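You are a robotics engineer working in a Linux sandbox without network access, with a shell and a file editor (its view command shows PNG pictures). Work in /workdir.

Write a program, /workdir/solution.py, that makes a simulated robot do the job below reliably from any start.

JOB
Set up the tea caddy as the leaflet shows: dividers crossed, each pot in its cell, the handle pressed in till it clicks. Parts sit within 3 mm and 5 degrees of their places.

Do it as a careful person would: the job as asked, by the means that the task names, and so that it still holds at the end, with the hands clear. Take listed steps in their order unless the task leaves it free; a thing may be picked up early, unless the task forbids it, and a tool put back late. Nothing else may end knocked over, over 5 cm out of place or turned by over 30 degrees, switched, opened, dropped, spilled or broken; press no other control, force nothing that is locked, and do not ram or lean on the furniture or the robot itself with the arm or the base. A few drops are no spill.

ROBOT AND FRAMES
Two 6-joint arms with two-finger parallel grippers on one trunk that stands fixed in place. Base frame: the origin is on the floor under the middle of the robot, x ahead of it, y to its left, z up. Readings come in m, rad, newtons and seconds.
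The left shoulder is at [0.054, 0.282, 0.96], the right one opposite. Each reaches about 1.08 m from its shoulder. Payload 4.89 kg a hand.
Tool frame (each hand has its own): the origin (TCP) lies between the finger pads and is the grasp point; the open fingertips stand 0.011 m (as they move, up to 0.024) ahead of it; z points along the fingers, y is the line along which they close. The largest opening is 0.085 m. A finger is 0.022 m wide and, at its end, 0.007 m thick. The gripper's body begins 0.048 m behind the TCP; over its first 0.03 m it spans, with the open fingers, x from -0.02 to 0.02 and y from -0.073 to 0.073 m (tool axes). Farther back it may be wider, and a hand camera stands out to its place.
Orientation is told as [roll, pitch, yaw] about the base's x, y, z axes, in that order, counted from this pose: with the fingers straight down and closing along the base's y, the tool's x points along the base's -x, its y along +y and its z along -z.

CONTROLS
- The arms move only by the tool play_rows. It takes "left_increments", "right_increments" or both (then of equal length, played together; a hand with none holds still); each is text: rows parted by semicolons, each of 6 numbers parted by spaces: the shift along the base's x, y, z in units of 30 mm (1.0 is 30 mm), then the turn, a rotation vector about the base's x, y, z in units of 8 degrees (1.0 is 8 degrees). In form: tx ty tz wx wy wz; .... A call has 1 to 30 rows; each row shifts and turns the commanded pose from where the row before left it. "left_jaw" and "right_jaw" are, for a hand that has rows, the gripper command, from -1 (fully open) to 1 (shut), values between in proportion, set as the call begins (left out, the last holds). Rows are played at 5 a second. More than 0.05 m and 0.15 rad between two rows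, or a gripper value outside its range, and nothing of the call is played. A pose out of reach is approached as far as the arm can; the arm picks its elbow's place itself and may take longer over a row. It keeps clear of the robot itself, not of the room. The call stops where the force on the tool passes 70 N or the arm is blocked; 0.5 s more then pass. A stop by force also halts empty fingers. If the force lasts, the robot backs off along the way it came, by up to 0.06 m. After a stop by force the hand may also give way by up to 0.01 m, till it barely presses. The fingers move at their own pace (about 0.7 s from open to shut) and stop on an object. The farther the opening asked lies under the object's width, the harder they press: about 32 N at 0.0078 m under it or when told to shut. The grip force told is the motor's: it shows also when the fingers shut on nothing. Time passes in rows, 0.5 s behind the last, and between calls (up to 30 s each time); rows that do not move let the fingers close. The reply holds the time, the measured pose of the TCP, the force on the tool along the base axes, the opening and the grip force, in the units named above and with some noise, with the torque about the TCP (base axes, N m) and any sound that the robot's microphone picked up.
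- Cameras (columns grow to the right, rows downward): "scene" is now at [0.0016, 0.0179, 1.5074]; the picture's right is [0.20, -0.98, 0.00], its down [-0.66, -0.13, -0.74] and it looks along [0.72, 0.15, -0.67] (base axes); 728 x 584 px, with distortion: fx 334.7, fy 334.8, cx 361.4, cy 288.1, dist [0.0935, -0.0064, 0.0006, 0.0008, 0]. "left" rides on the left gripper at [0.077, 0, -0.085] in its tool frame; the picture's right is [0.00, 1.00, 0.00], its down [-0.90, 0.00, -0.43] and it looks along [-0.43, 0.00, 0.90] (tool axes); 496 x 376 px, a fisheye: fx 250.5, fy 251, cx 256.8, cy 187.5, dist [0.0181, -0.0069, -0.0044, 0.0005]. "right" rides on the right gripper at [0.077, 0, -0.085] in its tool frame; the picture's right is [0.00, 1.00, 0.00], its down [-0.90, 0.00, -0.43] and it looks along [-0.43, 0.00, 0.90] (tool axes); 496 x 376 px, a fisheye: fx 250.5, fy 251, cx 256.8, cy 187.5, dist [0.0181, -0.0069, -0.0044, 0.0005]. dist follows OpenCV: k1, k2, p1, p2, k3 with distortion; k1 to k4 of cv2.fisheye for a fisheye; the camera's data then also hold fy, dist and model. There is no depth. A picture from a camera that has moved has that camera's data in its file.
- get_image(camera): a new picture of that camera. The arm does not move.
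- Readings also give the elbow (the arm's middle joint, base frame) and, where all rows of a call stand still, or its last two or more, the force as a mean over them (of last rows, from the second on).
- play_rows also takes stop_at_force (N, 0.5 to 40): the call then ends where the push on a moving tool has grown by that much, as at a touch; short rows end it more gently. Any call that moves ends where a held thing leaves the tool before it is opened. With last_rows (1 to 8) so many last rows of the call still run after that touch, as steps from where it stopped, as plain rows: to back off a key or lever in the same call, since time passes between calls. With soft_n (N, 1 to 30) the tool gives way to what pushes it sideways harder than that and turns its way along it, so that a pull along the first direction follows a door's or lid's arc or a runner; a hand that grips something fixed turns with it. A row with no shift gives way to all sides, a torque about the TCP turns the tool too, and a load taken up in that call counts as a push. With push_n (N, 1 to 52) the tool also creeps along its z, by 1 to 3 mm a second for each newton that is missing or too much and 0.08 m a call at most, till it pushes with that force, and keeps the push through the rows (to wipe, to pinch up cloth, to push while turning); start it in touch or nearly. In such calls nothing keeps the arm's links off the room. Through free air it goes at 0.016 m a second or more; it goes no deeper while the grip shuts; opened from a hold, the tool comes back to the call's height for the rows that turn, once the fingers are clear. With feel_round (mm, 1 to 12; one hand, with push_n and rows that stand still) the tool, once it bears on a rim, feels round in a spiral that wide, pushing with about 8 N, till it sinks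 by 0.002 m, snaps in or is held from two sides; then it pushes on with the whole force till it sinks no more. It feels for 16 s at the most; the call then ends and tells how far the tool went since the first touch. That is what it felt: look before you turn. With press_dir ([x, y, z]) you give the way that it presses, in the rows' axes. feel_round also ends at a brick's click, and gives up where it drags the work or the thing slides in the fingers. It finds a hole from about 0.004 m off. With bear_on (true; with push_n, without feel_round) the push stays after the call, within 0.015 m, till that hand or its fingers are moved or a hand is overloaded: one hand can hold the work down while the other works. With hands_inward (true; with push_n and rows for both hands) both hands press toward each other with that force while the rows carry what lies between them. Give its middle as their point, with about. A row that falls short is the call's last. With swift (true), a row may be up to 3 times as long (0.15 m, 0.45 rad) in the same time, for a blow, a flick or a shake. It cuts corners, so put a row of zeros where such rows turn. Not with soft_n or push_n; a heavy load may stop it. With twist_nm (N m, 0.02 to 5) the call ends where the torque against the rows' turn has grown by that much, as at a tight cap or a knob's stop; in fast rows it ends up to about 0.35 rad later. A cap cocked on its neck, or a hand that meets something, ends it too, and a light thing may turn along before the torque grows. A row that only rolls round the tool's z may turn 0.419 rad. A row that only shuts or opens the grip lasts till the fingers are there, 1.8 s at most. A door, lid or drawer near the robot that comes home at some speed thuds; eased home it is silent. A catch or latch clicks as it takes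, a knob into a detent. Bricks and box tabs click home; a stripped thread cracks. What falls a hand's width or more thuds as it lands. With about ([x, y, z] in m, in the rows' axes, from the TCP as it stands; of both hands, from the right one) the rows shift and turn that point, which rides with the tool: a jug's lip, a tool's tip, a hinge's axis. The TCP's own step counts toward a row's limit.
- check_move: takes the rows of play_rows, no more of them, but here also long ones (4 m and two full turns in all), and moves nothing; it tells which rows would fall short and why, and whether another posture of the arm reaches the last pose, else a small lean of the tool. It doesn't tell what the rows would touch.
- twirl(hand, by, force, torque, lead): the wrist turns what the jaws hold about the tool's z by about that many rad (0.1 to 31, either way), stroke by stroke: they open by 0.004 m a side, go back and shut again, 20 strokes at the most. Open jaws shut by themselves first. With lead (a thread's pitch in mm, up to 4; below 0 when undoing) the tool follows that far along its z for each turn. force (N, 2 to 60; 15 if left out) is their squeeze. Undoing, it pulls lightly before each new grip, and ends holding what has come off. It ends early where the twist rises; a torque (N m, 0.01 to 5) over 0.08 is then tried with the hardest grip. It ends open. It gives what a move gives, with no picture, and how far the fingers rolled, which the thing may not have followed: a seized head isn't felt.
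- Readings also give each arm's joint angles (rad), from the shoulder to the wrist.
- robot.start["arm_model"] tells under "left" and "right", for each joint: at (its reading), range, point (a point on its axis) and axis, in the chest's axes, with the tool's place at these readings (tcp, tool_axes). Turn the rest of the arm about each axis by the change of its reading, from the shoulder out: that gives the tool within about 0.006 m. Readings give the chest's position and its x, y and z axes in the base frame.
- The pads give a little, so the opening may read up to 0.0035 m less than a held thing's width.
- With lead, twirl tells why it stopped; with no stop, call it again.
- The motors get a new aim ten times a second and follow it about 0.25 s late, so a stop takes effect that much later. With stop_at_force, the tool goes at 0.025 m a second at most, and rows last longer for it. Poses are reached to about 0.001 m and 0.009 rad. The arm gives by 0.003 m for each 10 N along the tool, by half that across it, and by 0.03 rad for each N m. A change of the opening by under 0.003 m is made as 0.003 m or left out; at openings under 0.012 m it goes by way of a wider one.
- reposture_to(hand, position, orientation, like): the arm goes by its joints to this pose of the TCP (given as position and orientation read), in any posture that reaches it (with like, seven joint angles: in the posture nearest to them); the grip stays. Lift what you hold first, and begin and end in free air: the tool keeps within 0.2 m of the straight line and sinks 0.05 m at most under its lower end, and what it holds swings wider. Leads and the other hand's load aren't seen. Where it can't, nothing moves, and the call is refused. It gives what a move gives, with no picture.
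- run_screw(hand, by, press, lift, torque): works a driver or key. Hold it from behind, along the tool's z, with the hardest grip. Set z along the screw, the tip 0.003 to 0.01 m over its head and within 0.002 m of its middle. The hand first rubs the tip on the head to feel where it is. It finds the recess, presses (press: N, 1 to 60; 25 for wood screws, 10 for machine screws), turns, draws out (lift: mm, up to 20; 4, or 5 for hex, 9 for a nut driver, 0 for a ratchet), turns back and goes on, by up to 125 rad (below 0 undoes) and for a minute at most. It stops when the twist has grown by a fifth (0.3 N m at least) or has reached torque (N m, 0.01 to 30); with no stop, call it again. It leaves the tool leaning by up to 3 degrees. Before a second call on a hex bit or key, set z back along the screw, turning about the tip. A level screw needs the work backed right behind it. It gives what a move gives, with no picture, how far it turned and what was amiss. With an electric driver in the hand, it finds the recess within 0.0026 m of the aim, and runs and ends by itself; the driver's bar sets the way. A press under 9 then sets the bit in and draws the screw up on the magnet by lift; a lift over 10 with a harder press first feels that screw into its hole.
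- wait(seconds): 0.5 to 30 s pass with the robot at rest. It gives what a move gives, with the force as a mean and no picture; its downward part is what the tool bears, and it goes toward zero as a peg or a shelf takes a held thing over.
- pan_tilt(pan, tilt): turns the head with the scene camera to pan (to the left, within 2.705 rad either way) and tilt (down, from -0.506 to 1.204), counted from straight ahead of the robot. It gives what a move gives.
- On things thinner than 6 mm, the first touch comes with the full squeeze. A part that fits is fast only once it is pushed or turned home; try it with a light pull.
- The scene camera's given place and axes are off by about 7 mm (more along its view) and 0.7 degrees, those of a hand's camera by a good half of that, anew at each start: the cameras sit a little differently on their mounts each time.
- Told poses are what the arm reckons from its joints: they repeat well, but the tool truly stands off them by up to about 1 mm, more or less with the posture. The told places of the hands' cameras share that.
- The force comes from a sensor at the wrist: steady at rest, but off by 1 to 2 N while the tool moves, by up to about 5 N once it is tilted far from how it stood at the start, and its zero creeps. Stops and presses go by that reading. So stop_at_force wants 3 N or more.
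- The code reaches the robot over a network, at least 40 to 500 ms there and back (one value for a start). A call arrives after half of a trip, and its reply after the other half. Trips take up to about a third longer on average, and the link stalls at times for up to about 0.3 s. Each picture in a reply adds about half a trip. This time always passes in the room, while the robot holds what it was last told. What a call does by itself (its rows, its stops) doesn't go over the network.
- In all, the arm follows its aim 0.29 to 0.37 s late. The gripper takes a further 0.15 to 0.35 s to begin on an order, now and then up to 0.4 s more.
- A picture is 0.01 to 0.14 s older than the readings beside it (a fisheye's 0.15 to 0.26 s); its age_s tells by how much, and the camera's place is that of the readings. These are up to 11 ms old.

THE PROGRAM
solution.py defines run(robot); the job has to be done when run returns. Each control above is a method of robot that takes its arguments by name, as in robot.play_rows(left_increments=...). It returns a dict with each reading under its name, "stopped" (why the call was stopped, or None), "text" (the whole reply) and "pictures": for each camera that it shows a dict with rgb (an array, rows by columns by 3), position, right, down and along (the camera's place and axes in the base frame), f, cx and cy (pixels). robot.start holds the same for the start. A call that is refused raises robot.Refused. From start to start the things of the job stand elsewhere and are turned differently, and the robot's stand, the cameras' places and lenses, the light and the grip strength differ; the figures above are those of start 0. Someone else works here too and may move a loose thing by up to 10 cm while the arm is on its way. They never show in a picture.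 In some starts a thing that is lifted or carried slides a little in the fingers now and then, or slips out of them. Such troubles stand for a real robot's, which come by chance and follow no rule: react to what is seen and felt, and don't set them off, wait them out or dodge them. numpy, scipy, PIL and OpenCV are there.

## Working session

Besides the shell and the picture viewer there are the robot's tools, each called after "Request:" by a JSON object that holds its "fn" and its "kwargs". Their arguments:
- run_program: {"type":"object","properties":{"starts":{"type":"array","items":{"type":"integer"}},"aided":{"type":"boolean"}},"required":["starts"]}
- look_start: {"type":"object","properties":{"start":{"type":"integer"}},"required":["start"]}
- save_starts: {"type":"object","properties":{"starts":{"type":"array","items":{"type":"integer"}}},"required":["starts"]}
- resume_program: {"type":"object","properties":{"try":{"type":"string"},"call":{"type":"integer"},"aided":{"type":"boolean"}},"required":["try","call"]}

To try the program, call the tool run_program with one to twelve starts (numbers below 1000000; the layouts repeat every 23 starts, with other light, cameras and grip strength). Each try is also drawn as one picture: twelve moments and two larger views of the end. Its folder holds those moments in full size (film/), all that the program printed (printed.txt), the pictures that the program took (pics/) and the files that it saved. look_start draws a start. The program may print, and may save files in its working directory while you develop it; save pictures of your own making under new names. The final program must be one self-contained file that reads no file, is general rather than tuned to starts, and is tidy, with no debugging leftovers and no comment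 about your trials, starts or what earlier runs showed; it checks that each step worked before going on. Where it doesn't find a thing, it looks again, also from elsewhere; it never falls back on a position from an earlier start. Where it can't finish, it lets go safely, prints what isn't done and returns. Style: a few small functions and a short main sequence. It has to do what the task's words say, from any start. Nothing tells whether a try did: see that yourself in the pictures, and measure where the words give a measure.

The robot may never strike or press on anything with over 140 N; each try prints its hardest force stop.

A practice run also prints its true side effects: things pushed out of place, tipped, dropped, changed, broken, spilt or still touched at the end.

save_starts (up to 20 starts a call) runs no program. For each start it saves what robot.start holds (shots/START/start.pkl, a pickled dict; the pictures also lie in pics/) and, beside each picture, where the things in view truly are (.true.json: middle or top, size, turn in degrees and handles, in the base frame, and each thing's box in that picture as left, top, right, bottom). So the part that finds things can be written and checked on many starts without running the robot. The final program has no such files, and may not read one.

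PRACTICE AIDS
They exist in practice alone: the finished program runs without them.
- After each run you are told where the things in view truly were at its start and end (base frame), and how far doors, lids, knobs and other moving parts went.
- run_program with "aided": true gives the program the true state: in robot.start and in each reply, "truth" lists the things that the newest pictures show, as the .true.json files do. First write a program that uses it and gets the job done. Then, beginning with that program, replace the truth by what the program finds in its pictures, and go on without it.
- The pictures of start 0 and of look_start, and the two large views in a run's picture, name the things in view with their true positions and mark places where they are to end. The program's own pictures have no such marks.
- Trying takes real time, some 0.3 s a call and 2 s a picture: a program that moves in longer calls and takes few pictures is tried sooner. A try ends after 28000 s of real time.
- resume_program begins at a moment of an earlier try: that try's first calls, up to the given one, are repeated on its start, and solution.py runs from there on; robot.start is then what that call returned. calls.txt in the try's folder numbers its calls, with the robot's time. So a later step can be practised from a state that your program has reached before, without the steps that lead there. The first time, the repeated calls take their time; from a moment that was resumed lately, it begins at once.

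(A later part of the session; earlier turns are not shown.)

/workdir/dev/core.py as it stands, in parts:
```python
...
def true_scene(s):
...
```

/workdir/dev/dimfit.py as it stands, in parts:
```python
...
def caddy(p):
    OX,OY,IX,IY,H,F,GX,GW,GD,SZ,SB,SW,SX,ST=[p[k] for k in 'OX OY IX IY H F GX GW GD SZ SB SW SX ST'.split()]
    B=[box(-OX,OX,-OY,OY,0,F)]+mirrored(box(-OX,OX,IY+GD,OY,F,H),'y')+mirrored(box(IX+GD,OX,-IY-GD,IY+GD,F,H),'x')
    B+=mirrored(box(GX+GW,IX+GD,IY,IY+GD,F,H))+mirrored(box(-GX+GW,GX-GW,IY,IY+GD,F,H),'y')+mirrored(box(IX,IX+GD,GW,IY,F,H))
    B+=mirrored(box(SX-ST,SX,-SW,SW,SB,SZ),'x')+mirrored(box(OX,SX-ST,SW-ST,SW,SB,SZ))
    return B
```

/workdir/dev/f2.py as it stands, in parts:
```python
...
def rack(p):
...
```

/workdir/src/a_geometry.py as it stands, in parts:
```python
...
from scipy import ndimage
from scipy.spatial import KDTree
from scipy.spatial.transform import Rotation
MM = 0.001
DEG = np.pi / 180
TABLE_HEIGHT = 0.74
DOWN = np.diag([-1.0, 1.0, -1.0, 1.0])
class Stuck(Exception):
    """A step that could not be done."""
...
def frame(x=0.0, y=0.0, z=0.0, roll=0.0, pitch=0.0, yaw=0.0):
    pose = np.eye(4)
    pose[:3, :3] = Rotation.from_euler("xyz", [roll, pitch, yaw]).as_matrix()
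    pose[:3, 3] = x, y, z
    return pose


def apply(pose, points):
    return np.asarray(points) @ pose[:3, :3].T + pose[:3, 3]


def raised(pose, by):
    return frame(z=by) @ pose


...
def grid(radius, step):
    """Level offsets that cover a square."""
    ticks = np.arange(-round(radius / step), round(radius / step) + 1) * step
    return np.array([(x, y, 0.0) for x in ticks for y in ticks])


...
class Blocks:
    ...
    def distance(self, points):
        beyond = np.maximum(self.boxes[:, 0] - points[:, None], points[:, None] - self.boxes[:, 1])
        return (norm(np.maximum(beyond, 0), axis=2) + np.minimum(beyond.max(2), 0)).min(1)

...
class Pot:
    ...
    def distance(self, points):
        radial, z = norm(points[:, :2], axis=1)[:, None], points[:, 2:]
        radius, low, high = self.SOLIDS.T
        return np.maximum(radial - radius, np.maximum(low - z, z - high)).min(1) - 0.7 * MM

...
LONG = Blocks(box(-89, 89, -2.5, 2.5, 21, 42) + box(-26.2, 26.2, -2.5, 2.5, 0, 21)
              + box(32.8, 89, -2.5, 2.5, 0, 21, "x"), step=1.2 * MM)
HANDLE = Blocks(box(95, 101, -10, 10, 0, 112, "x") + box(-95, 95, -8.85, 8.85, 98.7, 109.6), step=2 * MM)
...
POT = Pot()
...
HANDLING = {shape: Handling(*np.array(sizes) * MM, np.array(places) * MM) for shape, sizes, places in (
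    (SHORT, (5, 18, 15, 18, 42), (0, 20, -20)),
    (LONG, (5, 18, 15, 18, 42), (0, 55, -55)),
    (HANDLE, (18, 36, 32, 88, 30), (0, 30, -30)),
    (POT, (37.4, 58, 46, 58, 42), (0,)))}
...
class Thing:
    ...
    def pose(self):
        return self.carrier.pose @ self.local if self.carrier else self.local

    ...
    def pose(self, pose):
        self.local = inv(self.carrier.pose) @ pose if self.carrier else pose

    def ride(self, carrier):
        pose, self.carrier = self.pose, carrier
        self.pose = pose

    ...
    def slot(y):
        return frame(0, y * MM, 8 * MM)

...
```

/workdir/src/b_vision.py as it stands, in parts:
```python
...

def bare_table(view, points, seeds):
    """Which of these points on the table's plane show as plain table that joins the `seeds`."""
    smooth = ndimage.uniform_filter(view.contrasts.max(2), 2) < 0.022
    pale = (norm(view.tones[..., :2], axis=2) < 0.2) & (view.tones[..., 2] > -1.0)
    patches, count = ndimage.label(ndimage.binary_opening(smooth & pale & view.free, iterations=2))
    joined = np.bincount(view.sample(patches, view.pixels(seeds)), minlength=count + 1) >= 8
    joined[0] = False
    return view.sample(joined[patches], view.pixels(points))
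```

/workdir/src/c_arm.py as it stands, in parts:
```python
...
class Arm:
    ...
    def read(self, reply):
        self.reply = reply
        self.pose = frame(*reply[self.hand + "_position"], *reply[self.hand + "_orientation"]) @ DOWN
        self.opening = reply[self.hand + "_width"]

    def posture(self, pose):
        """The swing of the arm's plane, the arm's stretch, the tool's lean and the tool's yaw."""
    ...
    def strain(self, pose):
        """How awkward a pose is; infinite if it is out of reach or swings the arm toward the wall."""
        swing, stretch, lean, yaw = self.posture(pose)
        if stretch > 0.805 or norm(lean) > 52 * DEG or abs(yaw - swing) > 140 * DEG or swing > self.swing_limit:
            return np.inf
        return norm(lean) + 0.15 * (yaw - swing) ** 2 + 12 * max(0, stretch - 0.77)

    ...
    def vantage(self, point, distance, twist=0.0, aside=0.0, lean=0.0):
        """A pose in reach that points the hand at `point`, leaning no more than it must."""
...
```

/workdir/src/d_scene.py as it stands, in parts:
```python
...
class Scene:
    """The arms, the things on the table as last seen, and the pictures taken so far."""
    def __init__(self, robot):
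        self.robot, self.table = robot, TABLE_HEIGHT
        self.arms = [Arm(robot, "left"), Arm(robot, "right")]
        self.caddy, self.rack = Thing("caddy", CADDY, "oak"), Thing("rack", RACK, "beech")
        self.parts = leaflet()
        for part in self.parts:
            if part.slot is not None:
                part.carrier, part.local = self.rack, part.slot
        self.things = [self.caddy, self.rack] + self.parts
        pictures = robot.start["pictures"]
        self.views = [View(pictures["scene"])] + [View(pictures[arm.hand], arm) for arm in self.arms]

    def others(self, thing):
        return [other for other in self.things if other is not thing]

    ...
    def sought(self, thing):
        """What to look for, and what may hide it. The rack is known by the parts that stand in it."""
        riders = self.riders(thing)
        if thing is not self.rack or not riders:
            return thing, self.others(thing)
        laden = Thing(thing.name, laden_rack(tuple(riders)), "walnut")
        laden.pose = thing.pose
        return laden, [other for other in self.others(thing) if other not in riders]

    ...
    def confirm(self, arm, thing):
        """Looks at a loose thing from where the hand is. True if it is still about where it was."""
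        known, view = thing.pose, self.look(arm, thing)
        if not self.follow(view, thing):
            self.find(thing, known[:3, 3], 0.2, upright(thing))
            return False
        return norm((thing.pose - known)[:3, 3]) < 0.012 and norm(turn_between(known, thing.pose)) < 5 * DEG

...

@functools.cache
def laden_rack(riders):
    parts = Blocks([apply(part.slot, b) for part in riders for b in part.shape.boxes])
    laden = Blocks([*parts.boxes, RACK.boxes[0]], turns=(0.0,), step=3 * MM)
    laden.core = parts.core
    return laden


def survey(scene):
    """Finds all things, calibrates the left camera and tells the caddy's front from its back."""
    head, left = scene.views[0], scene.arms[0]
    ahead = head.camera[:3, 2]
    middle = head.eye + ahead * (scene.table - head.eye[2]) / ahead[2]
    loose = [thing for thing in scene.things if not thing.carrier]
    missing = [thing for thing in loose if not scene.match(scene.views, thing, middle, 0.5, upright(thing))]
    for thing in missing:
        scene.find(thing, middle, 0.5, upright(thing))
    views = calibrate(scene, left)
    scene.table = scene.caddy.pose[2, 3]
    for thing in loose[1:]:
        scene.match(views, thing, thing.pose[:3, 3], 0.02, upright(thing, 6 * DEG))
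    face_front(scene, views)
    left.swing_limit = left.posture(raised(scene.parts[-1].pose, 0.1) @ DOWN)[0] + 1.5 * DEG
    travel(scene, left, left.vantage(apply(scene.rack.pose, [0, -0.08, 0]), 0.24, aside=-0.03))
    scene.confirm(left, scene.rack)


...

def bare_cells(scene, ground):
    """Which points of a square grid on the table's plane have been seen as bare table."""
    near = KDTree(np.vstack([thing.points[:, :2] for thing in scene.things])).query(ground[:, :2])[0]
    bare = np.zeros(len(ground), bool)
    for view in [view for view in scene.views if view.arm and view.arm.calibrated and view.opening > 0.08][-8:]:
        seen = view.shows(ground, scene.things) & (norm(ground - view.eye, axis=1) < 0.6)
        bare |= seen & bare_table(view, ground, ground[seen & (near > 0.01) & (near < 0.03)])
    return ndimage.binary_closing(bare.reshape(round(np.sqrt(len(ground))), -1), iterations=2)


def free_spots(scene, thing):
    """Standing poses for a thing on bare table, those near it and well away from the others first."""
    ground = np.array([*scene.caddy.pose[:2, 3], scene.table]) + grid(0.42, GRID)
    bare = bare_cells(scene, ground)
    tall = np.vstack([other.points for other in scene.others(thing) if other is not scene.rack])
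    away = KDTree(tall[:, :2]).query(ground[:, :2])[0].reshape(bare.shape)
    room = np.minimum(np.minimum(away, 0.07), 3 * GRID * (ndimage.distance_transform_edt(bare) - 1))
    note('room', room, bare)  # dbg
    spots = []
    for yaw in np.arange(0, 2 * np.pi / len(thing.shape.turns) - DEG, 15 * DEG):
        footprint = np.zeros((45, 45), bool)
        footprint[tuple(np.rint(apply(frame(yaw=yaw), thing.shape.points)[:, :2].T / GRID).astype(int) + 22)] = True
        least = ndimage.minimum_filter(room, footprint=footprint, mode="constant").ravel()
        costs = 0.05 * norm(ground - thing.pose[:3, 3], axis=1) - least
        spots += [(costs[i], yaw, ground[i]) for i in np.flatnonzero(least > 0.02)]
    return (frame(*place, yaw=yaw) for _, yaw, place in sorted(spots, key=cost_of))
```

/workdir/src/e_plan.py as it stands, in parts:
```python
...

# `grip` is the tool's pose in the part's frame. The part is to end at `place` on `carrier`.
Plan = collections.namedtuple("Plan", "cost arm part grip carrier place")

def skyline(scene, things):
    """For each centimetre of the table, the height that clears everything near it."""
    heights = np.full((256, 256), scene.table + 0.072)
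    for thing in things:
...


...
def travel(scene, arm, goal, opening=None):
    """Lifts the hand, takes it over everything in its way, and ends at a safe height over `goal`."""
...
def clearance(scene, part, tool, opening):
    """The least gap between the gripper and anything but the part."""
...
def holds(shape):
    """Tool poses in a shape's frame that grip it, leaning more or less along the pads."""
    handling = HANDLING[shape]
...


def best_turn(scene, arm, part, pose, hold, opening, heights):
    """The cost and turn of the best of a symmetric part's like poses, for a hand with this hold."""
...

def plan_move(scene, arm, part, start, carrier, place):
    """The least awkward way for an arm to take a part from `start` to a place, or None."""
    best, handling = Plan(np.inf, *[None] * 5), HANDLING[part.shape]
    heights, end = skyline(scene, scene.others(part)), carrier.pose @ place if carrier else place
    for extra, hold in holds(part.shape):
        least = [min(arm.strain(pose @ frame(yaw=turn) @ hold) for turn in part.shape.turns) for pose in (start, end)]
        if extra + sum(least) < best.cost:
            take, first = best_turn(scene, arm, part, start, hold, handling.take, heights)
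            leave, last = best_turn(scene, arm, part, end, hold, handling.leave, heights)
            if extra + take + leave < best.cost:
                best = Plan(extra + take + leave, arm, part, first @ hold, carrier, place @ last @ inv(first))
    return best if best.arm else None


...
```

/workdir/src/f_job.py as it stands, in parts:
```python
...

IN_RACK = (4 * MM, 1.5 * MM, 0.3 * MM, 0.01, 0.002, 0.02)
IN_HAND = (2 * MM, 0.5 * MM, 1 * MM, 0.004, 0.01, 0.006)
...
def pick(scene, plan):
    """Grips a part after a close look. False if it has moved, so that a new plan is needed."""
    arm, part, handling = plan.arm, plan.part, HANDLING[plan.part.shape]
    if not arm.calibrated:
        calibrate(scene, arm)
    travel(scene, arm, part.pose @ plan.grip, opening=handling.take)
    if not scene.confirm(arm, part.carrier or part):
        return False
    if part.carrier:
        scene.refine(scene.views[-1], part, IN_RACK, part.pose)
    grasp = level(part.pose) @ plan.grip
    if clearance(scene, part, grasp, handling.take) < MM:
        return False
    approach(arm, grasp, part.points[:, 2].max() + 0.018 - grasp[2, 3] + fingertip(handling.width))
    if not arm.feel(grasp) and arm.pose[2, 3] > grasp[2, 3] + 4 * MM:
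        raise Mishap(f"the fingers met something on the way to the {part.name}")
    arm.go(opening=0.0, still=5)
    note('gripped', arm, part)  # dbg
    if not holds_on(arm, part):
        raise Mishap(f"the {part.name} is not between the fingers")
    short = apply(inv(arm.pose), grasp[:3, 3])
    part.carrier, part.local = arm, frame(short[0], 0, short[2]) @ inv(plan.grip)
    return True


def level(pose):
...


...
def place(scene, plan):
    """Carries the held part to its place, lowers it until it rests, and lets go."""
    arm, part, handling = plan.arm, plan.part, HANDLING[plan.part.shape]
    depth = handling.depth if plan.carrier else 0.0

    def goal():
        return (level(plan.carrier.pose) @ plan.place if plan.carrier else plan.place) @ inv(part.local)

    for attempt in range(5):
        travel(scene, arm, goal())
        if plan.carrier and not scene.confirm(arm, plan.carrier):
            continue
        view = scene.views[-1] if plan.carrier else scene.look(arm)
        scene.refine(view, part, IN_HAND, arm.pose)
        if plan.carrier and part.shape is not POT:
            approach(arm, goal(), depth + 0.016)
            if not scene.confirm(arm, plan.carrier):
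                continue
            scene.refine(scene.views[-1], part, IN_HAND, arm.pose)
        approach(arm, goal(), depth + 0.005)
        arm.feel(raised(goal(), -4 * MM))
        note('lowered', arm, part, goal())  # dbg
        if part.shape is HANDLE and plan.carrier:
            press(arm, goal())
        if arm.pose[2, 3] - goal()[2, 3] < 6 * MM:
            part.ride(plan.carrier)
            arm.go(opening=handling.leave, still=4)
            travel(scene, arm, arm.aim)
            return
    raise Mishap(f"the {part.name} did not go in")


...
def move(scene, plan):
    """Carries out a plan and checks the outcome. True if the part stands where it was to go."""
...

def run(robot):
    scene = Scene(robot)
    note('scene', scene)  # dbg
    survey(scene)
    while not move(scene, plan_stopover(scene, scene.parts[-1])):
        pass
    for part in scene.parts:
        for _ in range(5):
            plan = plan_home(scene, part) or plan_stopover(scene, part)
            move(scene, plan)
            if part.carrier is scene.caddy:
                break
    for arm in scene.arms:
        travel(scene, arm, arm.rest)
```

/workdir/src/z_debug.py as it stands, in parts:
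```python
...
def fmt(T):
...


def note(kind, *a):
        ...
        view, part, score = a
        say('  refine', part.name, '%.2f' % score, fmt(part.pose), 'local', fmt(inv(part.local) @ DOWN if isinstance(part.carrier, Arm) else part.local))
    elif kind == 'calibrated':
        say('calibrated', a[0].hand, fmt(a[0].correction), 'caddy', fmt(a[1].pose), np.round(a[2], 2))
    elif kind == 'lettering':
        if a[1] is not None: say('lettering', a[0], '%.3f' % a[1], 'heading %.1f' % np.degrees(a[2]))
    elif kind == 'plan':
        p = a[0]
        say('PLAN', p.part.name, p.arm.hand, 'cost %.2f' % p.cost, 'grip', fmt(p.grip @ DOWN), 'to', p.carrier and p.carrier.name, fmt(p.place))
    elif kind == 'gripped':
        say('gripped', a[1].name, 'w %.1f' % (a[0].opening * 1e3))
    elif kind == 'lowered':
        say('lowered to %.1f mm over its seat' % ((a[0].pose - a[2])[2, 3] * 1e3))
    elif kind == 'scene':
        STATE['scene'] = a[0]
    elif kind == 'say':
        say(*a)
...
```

View /workdir/view/a.png

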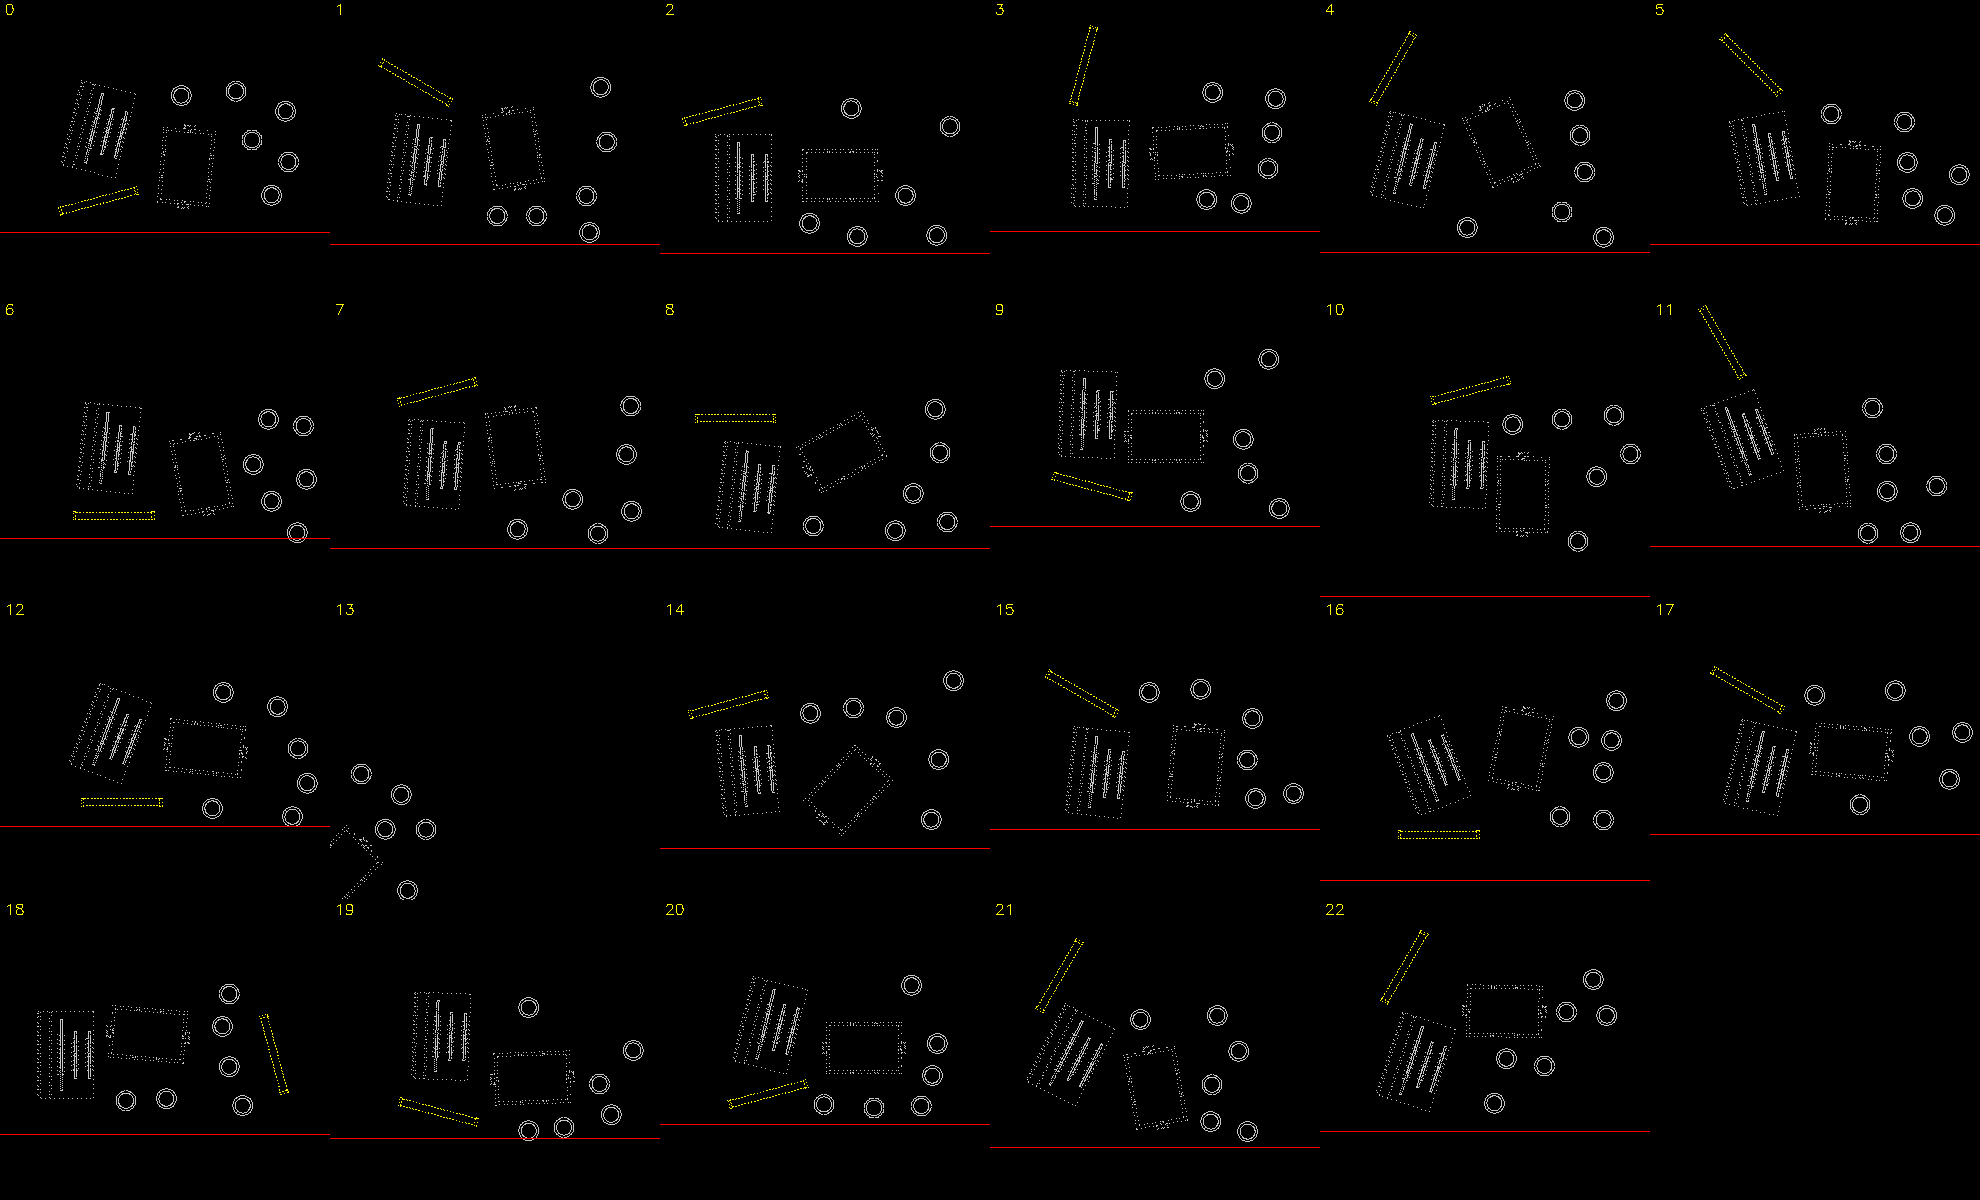

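```bash
cd /workdir; python - <<'E'
s=open('src/b_vision.py').read()
s=s[:s.index('\n\ndef bare_table(')]
open('src/b_vision.py','w').write(s)
s=open('src/d_scene.py').read()
a=s.index('def bare_cells(')
s=s[:a]+'''def free_spots(scene, thing):
    """Places between the things, and so surely on the table, the roomiest and nearest first."""
    ground = np.array([*scene.caddy.pose[:2, 3], scene.table]) + grid(0.4, 0.02)
    ground = ground[scene.spread.find_simplex(ground[:, :2]) >= 0]
    room = np.min([other.distance(ground + [0, 0, 5 * MM]) for other in scene.others(thing)], axis=0)
    costs = 0.05 * norm(ground - thing.pose[:3, 3], axis=1) - np.minimum(room, 0.08)
    return [frame(*ground[i]) for i in np.argsort(costs) if room[i] > 0.035]
'''
s=s.replace('''    travel(scene, left, left.vantage(apply(scene.rack.pose, [0, -0.08, 0]), 0.24, aside=-0.03))
    scene.confirm(left, scene.rack)
''','''    scene.spread = Delaunay([thing.pose[:2, 3] for thing in loose])
''')
s=s.replace("self.robot, self.table = robot, TABLE_HEIGHT","self.robot, self.table, self.spread = robot, TABLE_HEIGHT, None")
s=s.replace('''laden_rack(tuple(riders))''','''laden_rack(riders)''').replace("@functools.cache\ndef laden_rack","def laden_rack")
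open('src/d_scene.py','w').write(s)
s=open('src/a_geometry.py').read()
s=s.replace("import KDTree","import Delaunay")
open('src/a_geometry.py','w').write(s)
s=open('src/e_plan.py').read()
a=s.index('def plan_move(')
s=s[:a]+'''def plan_with(scene, arm, part, carrier, place):
    """The least awkward way for an arm to take a part to a place, or None."""
    best, handling = Plan(np.inf, *[None] * 6), HANDLING[part.shape]
    heights, end = skyline(scene, scene.others(part)), carrier.pose @ place if carrier else place
    rolls = (0, -6 * DEG, 6 * DEG) if part.carrier is scene.rack and part.shape is not HANDLE else (0,)
    for (extra, hold), roll in itertools.product(holds(part.shape), rolls):
        rock, extra = frame(z=6 * MM, roll=roll) @ frame(z=-6 * MM), extra + abs(roll)
        start = part.pose @ rock
        least = [min(arm.strain(pose @ frame(yaw=turn) @ hold) for turn in part.shape.turns) for pose in (start, end)]
        if extra + sum(least) < best.cost:
            take, first = best_turn(scene, arm, part, start, hold, handling.take, heights)
            leave, last = best_turn(scene, arm, part, end, hold, handling.leave, heights)
            if extra + take + leave < best.cost:
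                best = Plan(extra + take + leave, arm, part, rock, first @ hold, carrier, place @ last @ inv(first))
    return best if best.arm else None


def plan_direct(scene, part, carrier, place):
    """A plan for the left arm or, with a pot that it can't manage, for the right. None if there is none."""
    arms = scene.arms if part.shape is POT else scene.arms[:1]
    return next(filter(None, (plan_with(scene, arm, part, carrier, place) for arm in arms)), None)


def plan_move(scene, part, carrier, place):
    """A plan that takes a part to a place or else to a free spot from which it can get there."""
    plan, start = plan_direct(scene, part, carrier, place), part.pose
    for spot in [] if plan else free_spots(scene, part):
        part.pose = spot
        onward = plan_direct(scene, part, carrier, place)
        part.pose = start
        plan = onward and plan_direct(scene, part, None, spot)
        if plan:
            break
    if not plan:
        raise Stuck(f"no way was found to move the {part.name}")
    return plan
'''
s=s.replace('''# `grip` is the tool's pose in the part's frame. The part is to end at `place` on `carrier`.
Plan = collections.namedtuple("Plan", "cost arm part grip carrier place")''','''# `grip` is the tool's pose in the part's frame. The fingers tip a divider in its slot by `rock`
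# where the hand needs the room. The part is to end at `place` on `carrier`.
Plan = collections.namedtuple("Plan", "cost arm part rock grip carrier place")''')
open('src/e_plan.py','w').write(s)
s=open('src/f_job.py').read()
s=s.replace("travel(scene, arm, part.pose @ plan.grip,","travel(scene, arm, part.pose @ plan.rock @ plan.grip,")
s=s.replace("grasp = level(part.pose) @ plan.grip","grasp = level(part.pose) @ plan.rock @ plan.grip")
s=s.replace("depth = handling.depth if plan.carrier else 0.0","depth = handling.depth if plan.carrier is scene.caddy else 0.0")
s=s.replace("if plan.carrier and part.shape is not POT:","if depth and part.shape is not POT:")
s=s.replace("if part.shape is HANDLE and plan.carrier:","if depth and part.shape is HANDLE:")
s=s.replace('''            part.ride(plan.carrier)
''','''            part.ride(plan.carrier)
            part.slot = plan.place.round(6)
''')
a=s.index('def run(')
s=s[:a]+'''def bring(scene, part, carrier, place):
    for _ in range(6):
        plan = plan_move(scene, part, carrier, place)
        if move(scene, plan) and plan.carrier is carrier:
            return
    raise Stuck(f"the {part.name} could not be put in its place")


def run(robot):
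    scene = Scene(robot)
    note('scene', scene)  # dbg
    survey(scene)
    for part in scene.parts:
        if part.shape is LONG:
            bring(scene, scene.parts[-1], scene.rack, HANDLE_ASIDE)
        bring(scene, part, scene.caddy, part.home)
    for arm in scene.arms:
        travel(scene, arm, arm.rest)
'''
s=s.replace("IN_RACK = (","HANDLE_ASIDE = frame(0, -61 * MM, 8 * MM)\nIN_RACK = (")
open('src/f_job.py','w').write(s)
s=open('src/d_scene.py').read()
s=s.replace("[apply(part.slot, b) for part","[b + part.slot[:3, 3] for part")
open('src/d_scene.py','w').write(s)
s=open('src/z_debug.py').read()
s=s.replace("'grip', fmt(p.grip @ DOWN),","'grip', fmt(p.rock @ p.grip @ DOWN),")
open('src/z_debug.py','w').write(s)
E
cd dev; cat > t3.py <<'E'
from core import *
for s in map(int,sys.argv[1:]):
    sc=true_scene(s); left=sc.arms[0]; h=sc.parts[-1]; t0=time.time()
    left.swing_limit = left.posture(raised(h.pose, 0.1) @ DOWN)[0] + 1.5 * DEG
    o=['%d'%s]
    for p,c,pl0 in [(p,sc.caddy,p.home) for p in sc.parts[:2]]+[(h,sc.rack,HANDLE_ASIDE)]+[(p,sc.caddy,p.home) for p in sc.parts[2:]]:
        pl=plan_direct(sc,p,c,pl0)
        if pl is None: o.append('%s NONE'%p.colour[:3])
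        else:
            tilt=np.degrees(np.arccos(-pl.grip[2,2])); o.append('%s%.0f%s/%.1f/%.0f'%(pl.arm.hand[0],tilt,'r' if pl.rock[1,2] else '',pl.cost,1e3*clearance(sc,p,p.pose@pl.rock@pl.grip,HANDLING[p.shape].take)))
        p.carrier=c; p.local=pl0
    print(' '.join(o),'%.1fs'%(time.time()-t0),flush=True)
E
python t3.py $(seq 0 22); cd ..; ./build.sh
```

```text
0 l0/0.6/7 l0r/0.9/6 l0/0.0/20 l0r/0.5/6 l10/0.4/20 l30/1.2/20 l0/0.0/20 l10/0.5/20 l20/0.8/20 l30/1.4/20 l0/0.0/20 0.8s
1 l0/0.5/7 l0r/0.8/6 l0/0.0/20 l0r/0.6/6 l0/0.0/20 l40/1.7/20 l0/0.0/20 l0/0.4/20 l10/0.7/20 l0/0.0/20 l0/0.0/20 0.7s
2 l0/0.3/7 l0r/0.5/6 l0/0.0/20 l0r/0.8/6 l0/0.0/20 l0/0.1/20 l30/1.1/20 l0/0.0/20 l10/0.5/20 l0/0.1/20 l0/0.3/20 0.8s
3 l0/0.3/7 l0r/0.5/6 l0/0.0/20 l0r/0.8/6 l20/0.8/20 l0/0.0/20 l0/0.0/20 l40/1.6/20 l30/1.1/20 l0/0.4/20 l0/0.2/20 0.9s
4 l0/0.4/7 l0r/0.7/6 l0/0.0/20 l0r/0.6/6 l0/0.0/20 l10/0.6/20 l0/0.0/20 l10/0.4/20 l30/1.2/20 l0/0.0/20 l0/0.1/20 0.8s
5 l0/0.5/7 l0r/0.8/6 l0/0.0/20 l0r/0.5/6 l0/0.0/20 l20/0.7/20 l0/0.0/20 l10/0.6/20 l0/0.2/20 l10/0.4/20 l0/0.0/20 0.8s
6 l0/0.4/7 l0r/0.7/6 l0/0.0/20 l0r/0.6/6 l0/0.0/20 l20/1.0/20 l10/0.4/20 l0/0.0/20 l30/1.3/20 l0/0.0/20 l0/0.0/20 0.7s
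7 l0/0.5/7 l0r/0.8/6 l0/0.0/20 l0r/0.5/6 l0/0.0/20 l0/0.0/20 l40/1.7/20 l0/0.0/20 l20/0.7/20 l0/0.1/20 l0/0.0/20 0.9s
8 l0/0.3/7 l0r/0.6/6 l0/0.0/20 l0r/0.7/6 l0/0.0/20 l0/0.0/20 l10/0.5/20 l0/0.0/20 l30/1.5/20 l0/0.2/20 l0/0.1/20 0.9s
9 l0/0.3/7 l0r/0.5/6 l0/0.2/20 l0r/0.8/6 l10/0.3/20 r40/1.8/20 l30/1.6/20 l0/0.0/20 l10/0.5/20 l0/0.1/20 l0/0.5/20 1.2s
10 l0/0.5/7 l0r/0.8/6 l0/0.0/20 l0r/0.5/6 l30/1.4/20 l20/0.7/20 l20/0.8/20 l0/0.4/14 l0/0.1/20 l0/0.0/20 l0/0.0/20 0.9s
11 l0/0.5/7 l0r/0.8/6 l0/0.0/20 l0r/0.5/6 l0/0.1/20 l0/0.0/20 l20/0.7/20 l0/0.1/20 l0/0.1/20 l0/0.1/20 l0/0.0/20 0.8s
12 l0/0.3/7 l0r/0.5/6 l0/0.1/20 l0r/0.9/6 l10/0.3/20 l30/1.3/20 l20/0.8/20 l30/1.0/20 l0/0.1/20 l0/0.1/20 l0/0.3/20 0.9s
13 l0/0.3/7 l0r/0.5/6 l0/0.0/20 l0r/0.8/6 l0/0.0/20 l0/0.1/20 l0/0.1/20 l0/0.0/20 l0/0.1/20 l0/0.1/20 l0/0.3/20 0.8s
14 l0/0.4/7 l0r/0.7/6 l0/0.0/20 l0r/0.6/6 l0/0.0/20 l0/0.3/20 l10/0.4/20 l20/0.7/20 l10/0.5/20 r20/1.2/20 l0/0.0/20 1.0s
15 l0/0.5/7 l0r/0.8/6 l0/0.0/20 l0r/0.5/6 l0/0.2/20 l20/1.1/20 l0/0.2/20 l10/0.8/20 l20/1.0/20 l0/0.0/20 l0/0.0/20 0.8s
16 l0/0.6/7 l0r/0.9/6 l0/0.0/20 l0r/0.5/6 l10/0.6/20 l0/0.0/20 l0/0.0/20 l20/0.9/20 l40/1.8/20 l0/0.4/20 l0/0.0/20 0.8s
17 l0/0.3/7 l0r/0.5/6 l0/0.0/20 l0r/0.8/6 l20/0.7/20 l30/1.3/20 l10/0.4/20 l10/0.7/20 l30/1.3/20 l0/0.1/20 l0/0.3/20 1.0s
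18 l0/0.3/7 l0r/0.5/6 l0/0.0/20 l0r/0.9/6 l0/0.0/20 l30/1.1/20 l0/0.1/20 l0/0.0/20 l10/0.4/20 l0/0.2/18 l0/0.4/20 0.8s
19 l0/0.3/7 l0r/0.5/6 l0/0.0/20 l0r/0.8/6 l10/0.6/20 l0/0.0/20 l0/0.0/20 l0/0.0/20 l20/0.8/20 l0/0.0/20 l0/0.2/20 1.0s
20 l0/0.3/7 l0r/0.5/6 l0/0.0/20 l0r/0.8/6 l10/0.3/20 l20/0.7/20 l0/0.1/20 l0/0.0/20 l40/1.7/20 l0/0.1/20 l0/0.3/20 0.8s
21 l0/0.5/7 l0r/0.8/6 l0/0.1/20 l0r/0.6/6 l0/0.0/20 l20/0.7/20 l0/0.1/17 l0/0.0/20 l0/0.0/20 l0/0.3/20 l0/0.1/20 0.7s
22 l10/0.5/8 l10r/0.8/7 l0/0.1/20 l10r/1.4/7 l20/0.9/20 l30/1.3/20 l10/0.6/20 l45/1.9/20 l0/0.3/20 l0/0.2/20 l20/1.5/20 0.9s
1126 solution.py
```

Request:
{"fn": "run_program", "kwargs": {"starts": [3], "aided": true}}

```text
start 3: the program ran to its end; ended at 45 s after 14 calls; force stops 0; side effects: short divider is still touched; picture: runs/007_start3/film.png
truly, at the start (base frame, m): tea caddy middle [0.821, 0.096, 0.766], turned -87.0 degrees; short divider middle [0.791, 0.3, 0.769], turned -1.0 degrees; short divider middle [0.79, 0.265, 0.769], turned -1.0 degrees; long divider middle [0.791, 0.335, 0.769], turned -1.0 degrees; tea pot middle [0.701, 0.058, 0.777], turned -10.0 degrees; sugar pot middle [0.692, -0.028, 0.777], turned -78.0 degrees; cardamom pot middle [0.868, -0.105, 0.777], turned -112.0 degrees; ginger pot middle [0.779, -0.095, 0.777], turned 91.0 degrees; coffee pot middle [0.969, 0.043, 0.777], turned 173.0 degrees; milk powder pot middle [0.953, -0.114, 0.777], turned -76.0 degrees; caddy handle middle [0.792, 0.375, 0.804], turned -1.0 degrees; divider rack middle [0.791, 0.324, 0.75], turned -91.0 degrees
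truly, at the end (base frame, m): tea caddy middle [0.821, 0.096, 0.766], turned -87.0 degrees; short divider middle [0.791, 0.3, 0.769], turned -1.0 degrees; short divider middle [0.79, 0.266, 0.769], turned -1.0 degrees; long divider middle [0.791, 0.335, 0.769], turned -1.0 degrees; tea pot middle [0.701, 0.058, 0.777], turned -10.0 degrees; sugar pot middle [0.692, -0.028, 0.777], turned -78.0 degrees; cardamom pot middle [0.868, -0.105, 0.777], turned -112.0 degrees; ginger pot middle [0.779, -0.095, 0.777], turned 91.0 degrees; coffee pot middle [0.969, 0.043, 0.777], turned 173.0 degrees; milk powder pot middle [0.953, -0.114, 0.777], turned -76.0 degrees; caddy handle middle [0.792, 0.375, 0.804], turned -1.0 degrees; divider rack middle [0.791, 0.324, 0.75], turned -91.0 degrees; leaflet middle [1.158, 0.032, 0.873], turned -92.0 degrees
6 -0.7 -0.1]
[11 37.8s cpu18]   refine first short divider 0.77 (790.3 265.2 747.7 | -0.07 0.13 -0.84) local (0.2 -59.0 8.0 | 0.07 0.00 -0.06)
[12 40.0s cpu18]   go l (790.3 265.2 832.0 | 0.00 0.00 -0.84) err [-1.3  0.9  1.5] [-0. -2.  1.] F [-0.6, -0.1, -0.1] T [0.01, -0.08, 0.01] w 18.3 0.1   
[13 43.1s cpu18]   go l (790.3 265.2 789.9 | 0.00 0.00 -0.84) err [-0.9  0.8  1.7] [-0. -2.  1.] F [0.4, 0.3, -0.1] T [-0.04, 0.05, 0.02] w 18.3 0.0 {'stop_at_force': 5}  
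[14 45.2s cpu18]   go l (790.3 265.2 789.9 | 0.00 0.00 -0.84) err [-0.9  0.8  1.7] [-0. -2.  1.] F [0.1, 0.1, -0.1] T [-0.01, 0.01, 0.01] w 4.9 34.5 {'left_jaw': 1.0}  
[14 45.2s cpu18] gripped first short divider w 4.9
Traceback (most recent call last):
  File "solution.py", line 1121, in run
    real_run(Recorder(robot))
    ~~~~~~~~^^^^^^^^^^^^^^^^^
  File "solution.py", line 1049, in run
    bring(scene, part, scene.caddy, part.home)
    ~~~~~^^^^^^^^^^^^^^^^^^^^^^^^^^^^^^^^^^^^^
  File "solution.py", line 1037, in bring
    if move(scene, plan) and plan.carrier is carrier:
       ~~~~^^^^^^^^^^^^^
  File "solution.py", line 1027, in move
    place(scene, plan)
    ~~~~~^^^^^^^^^^^^^
  File "solution.py", line 991, in place
    travel(scene, arm, goal())
    ~~~~~~^^^^^^^^^^^^^^^^^^^^
  File "solution.py", line 846, in travel
    rise = [raised(arm.aim, by) for by in (0.004, 0.014, 0.034) if by < lift] + [start] * 2 * (lift > 0.01)
                                                                                ~~~~~~~~~~~~^~~~~~~~~~~~~~~
TypeError: can't multiply sequence by non-int of type 'numpy.bool'
Traceback (most recent call last):
  File "solution.py", line 1121, in run
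    real_run(Recorder(robot))
    ~~~~~~~~^^^^^^^^^^^^^^^^^
  File "solution.py", line 1049, in run
    bring(scene, part, scene.caddy, part.home)
    ~~~~~^^^^^^^^^^^^^^^^^^^^^^^^^^^^^^^^^^^^^
  File "solution.py", line 1037, in bring
    if move(scene, plan) and plan.carrier is carrier:
       ~~~~^^^^^^^^^^^^^
  File "solution.py", line 1027, in move
    place(scene, plan)
    ~~~~~^^^^^^^^^^^^^
  File "solution.py", line 991, in place
    travel(scene, arm, goal())
    ~~~~~~^^^^^^^^^^^^^^^^^^^^
  File "solution.py", line 846, in travel
    rise = [raised(arm.aim, by) for by in (0.004, 0.014, 0.034) if by < lift] + [start] * 2 * (lift > 0.01)
                                                                                ~~~~~~~~~~~~^~~~~~~~~~~~~~~
TypeError: can't multiply sequence by non-int of type 'numpy.bool'
```

```bash
cd /workdir; ls -la runs/007*; tail -n +30 runs/007*/printed.txt | cut -c1-260 | head -150
```

```text
total 6248
drwxr-xr-x 4 agent agent    4096 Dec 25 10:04 .
drwxr-xr-x 7 agent agent    4096 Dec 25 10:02 ..
-rw-r--r-- 1 agent agent     271 Jan  1  1970 calls.txt
drwxr-xr-x 2 agent agent    4096 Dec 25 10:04 film
-rw-r--r-- 1 agent agent 1032788 Jan  1  1970 film.png
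-rw-r--r-- 1 agent agent 5277291 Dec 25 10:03 log.pkl
drwxr-xr-x 2 agent agent    4096 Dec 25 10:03 pics
-rw-r--r-- 1 agent agent    6085 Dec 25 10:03 printed.txt
-rw-r--r-- 1 agent agent   53117 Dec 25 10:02 solution.py
[9 31.6s cpu17] lettering 0.0 0.130 heading -86.5
[9 31.6s cpu17] lettering 0.0 0.106 heading -86.5
[9 31.6s cpu17] PLAN first short divider left cost 0.27 grip (0.0 0.0 42.2 | 0.00 0.00 0.00) to caddy (-29.5 0.0 10.0 | 0.00 0.00 90.00)
[10 37.8s cpu17]   go l (789.6 265.8 849.9 | 0.04 0.13 -0.64) err [-1.   0.1  1.4] [-1.  4.  2.] F [-0.2, -0.1, -0.5] T [0.02, -0.04, 0.0] w 18.3 0.0 {'left_jaw': 0.5764705882352941}  
[11 37.8s cpu17] view 7 left
[11 37.8s cpu18]   match rack r0.02 0.74 (790.8 324.2 739.6 | -0.13 0.12 -0.78) d [ 0.6 -0.7 -0.1]
[11 37.8s cpu18]   refine first short divider 0.77 (790.3 265.2 747.7 | -0.07 0.13 -0.84) local (0.2 -59.0 8.0 | 0.07 0.00 -0.06)
[12 40.0s cpu18]   go l (790.3 265.2 832.0 | 0.00 0.00 -0.84) err [-1.3  0.9  1.5] [-0. -2.  1.] F [-0.6, -0.1, -0.1] T [0.01, -0.08, 0.01] w 18.3 0.1   
[13 43.1s cpu18]   go l (790.3 265.2 789.9 | 0.00 0.00 -0.84) err [-0.9  0.8  1.7] [-0. -2.  1.] F [0.4, 0.3, -0.1] T [-0.04, 0.05, 0.02] w 18.3 0.0 {'stop_at_force': 5}  
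[14 45.2s cpu18]   go l (790.3 265.2 789.9 | 0.00 0.00 -0.84) err [-0.9  0.8  1.7] [-0. -2.  1.] F [0.1, 0.1, -0.1] T [-0.01, 0.01, 0.01] w 4.9 34.5 {'left_jaw': 1.0}  
[14 45.2s cpu18] gripped first short divider w 4.9
Traceback (most recent call last):
  File "solution.py", line 1121, in run
    real_run(Recorder(robot))
    ~~~~~~~~^^^^^^^^^^^^^^^^^
  File "solution.py", line 1049, in run
    bring(scene, part, scene.caddy, part.home)
    ~~~~~^^^^^^^^^^^^^^^^^^^^^^^^^^^^^^^^^^^^^
  File "solution.py", line 1037, in bring
    if move(scene, plan) and plan.carrier is carrier:
       ~~~~^^^^^^^^^^^^^
  File "solution.py", line 1027, in move
    place(scene, plan)
    ~~~~~^^^^^^^^^^^^^
  File "solution.py", line 991, in place
    travel(scene, arm, goal())
    ~~~~~~^^^^^^^^^^^^^^^^^^^^
  File "solution.py", line 846, in travel
    rise = [raised(arm.aim, by) for by in (0.004, 0.014, 0.034) if by < lift] + [start] * 2 * (lift > 0.01)
                                                                                ~~~~~~~~~~~~^~~~~~~~~~~~~~~
TypeError: can't multiply sequence by non-int of type 'numpy.bool'
Traceback (most recent call last):
  File "solution.py", line 1121, in run
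    real_run(Recorder(robot))
    ~~~~~~~~^^^^^^^^^^^^^^^^^
  File "solution.py", line 1049, in run
    bring(scene, part, scene.caddy, part.home)
    ~~~~~^^^^^^^^^^^^^^^^^^^^^^^^^^^^^^^^^^^^^
  File "solution.py", line 1037, in bring
    if move(scene, plan) and plan.carrier is carrier:
       ~~~~^^^^^^^^^^^^^
  File "solution.py", line 1027, in move
    place(scene, plan)
    ~~~~~^^^^^^^^^^^^^
  File "solution.py", line 991, in place
    travel(scene, arm, goal())
    ~~~~~~^^^^^^^^^^^^^^^^^^^^
  File "solution.py", line 846, in travel
    rise = [raised(arm.aim, by) for by in (0.004, 0.014, 0.034) if by < lift] + [start] * 2 * (lift > 0.01)
                                                                                ~~~~~~~~~~~~^~~~~~~~~~~~~~~
TypeError: can't multiply sequence by non-int of type 'numpy.bool'
```

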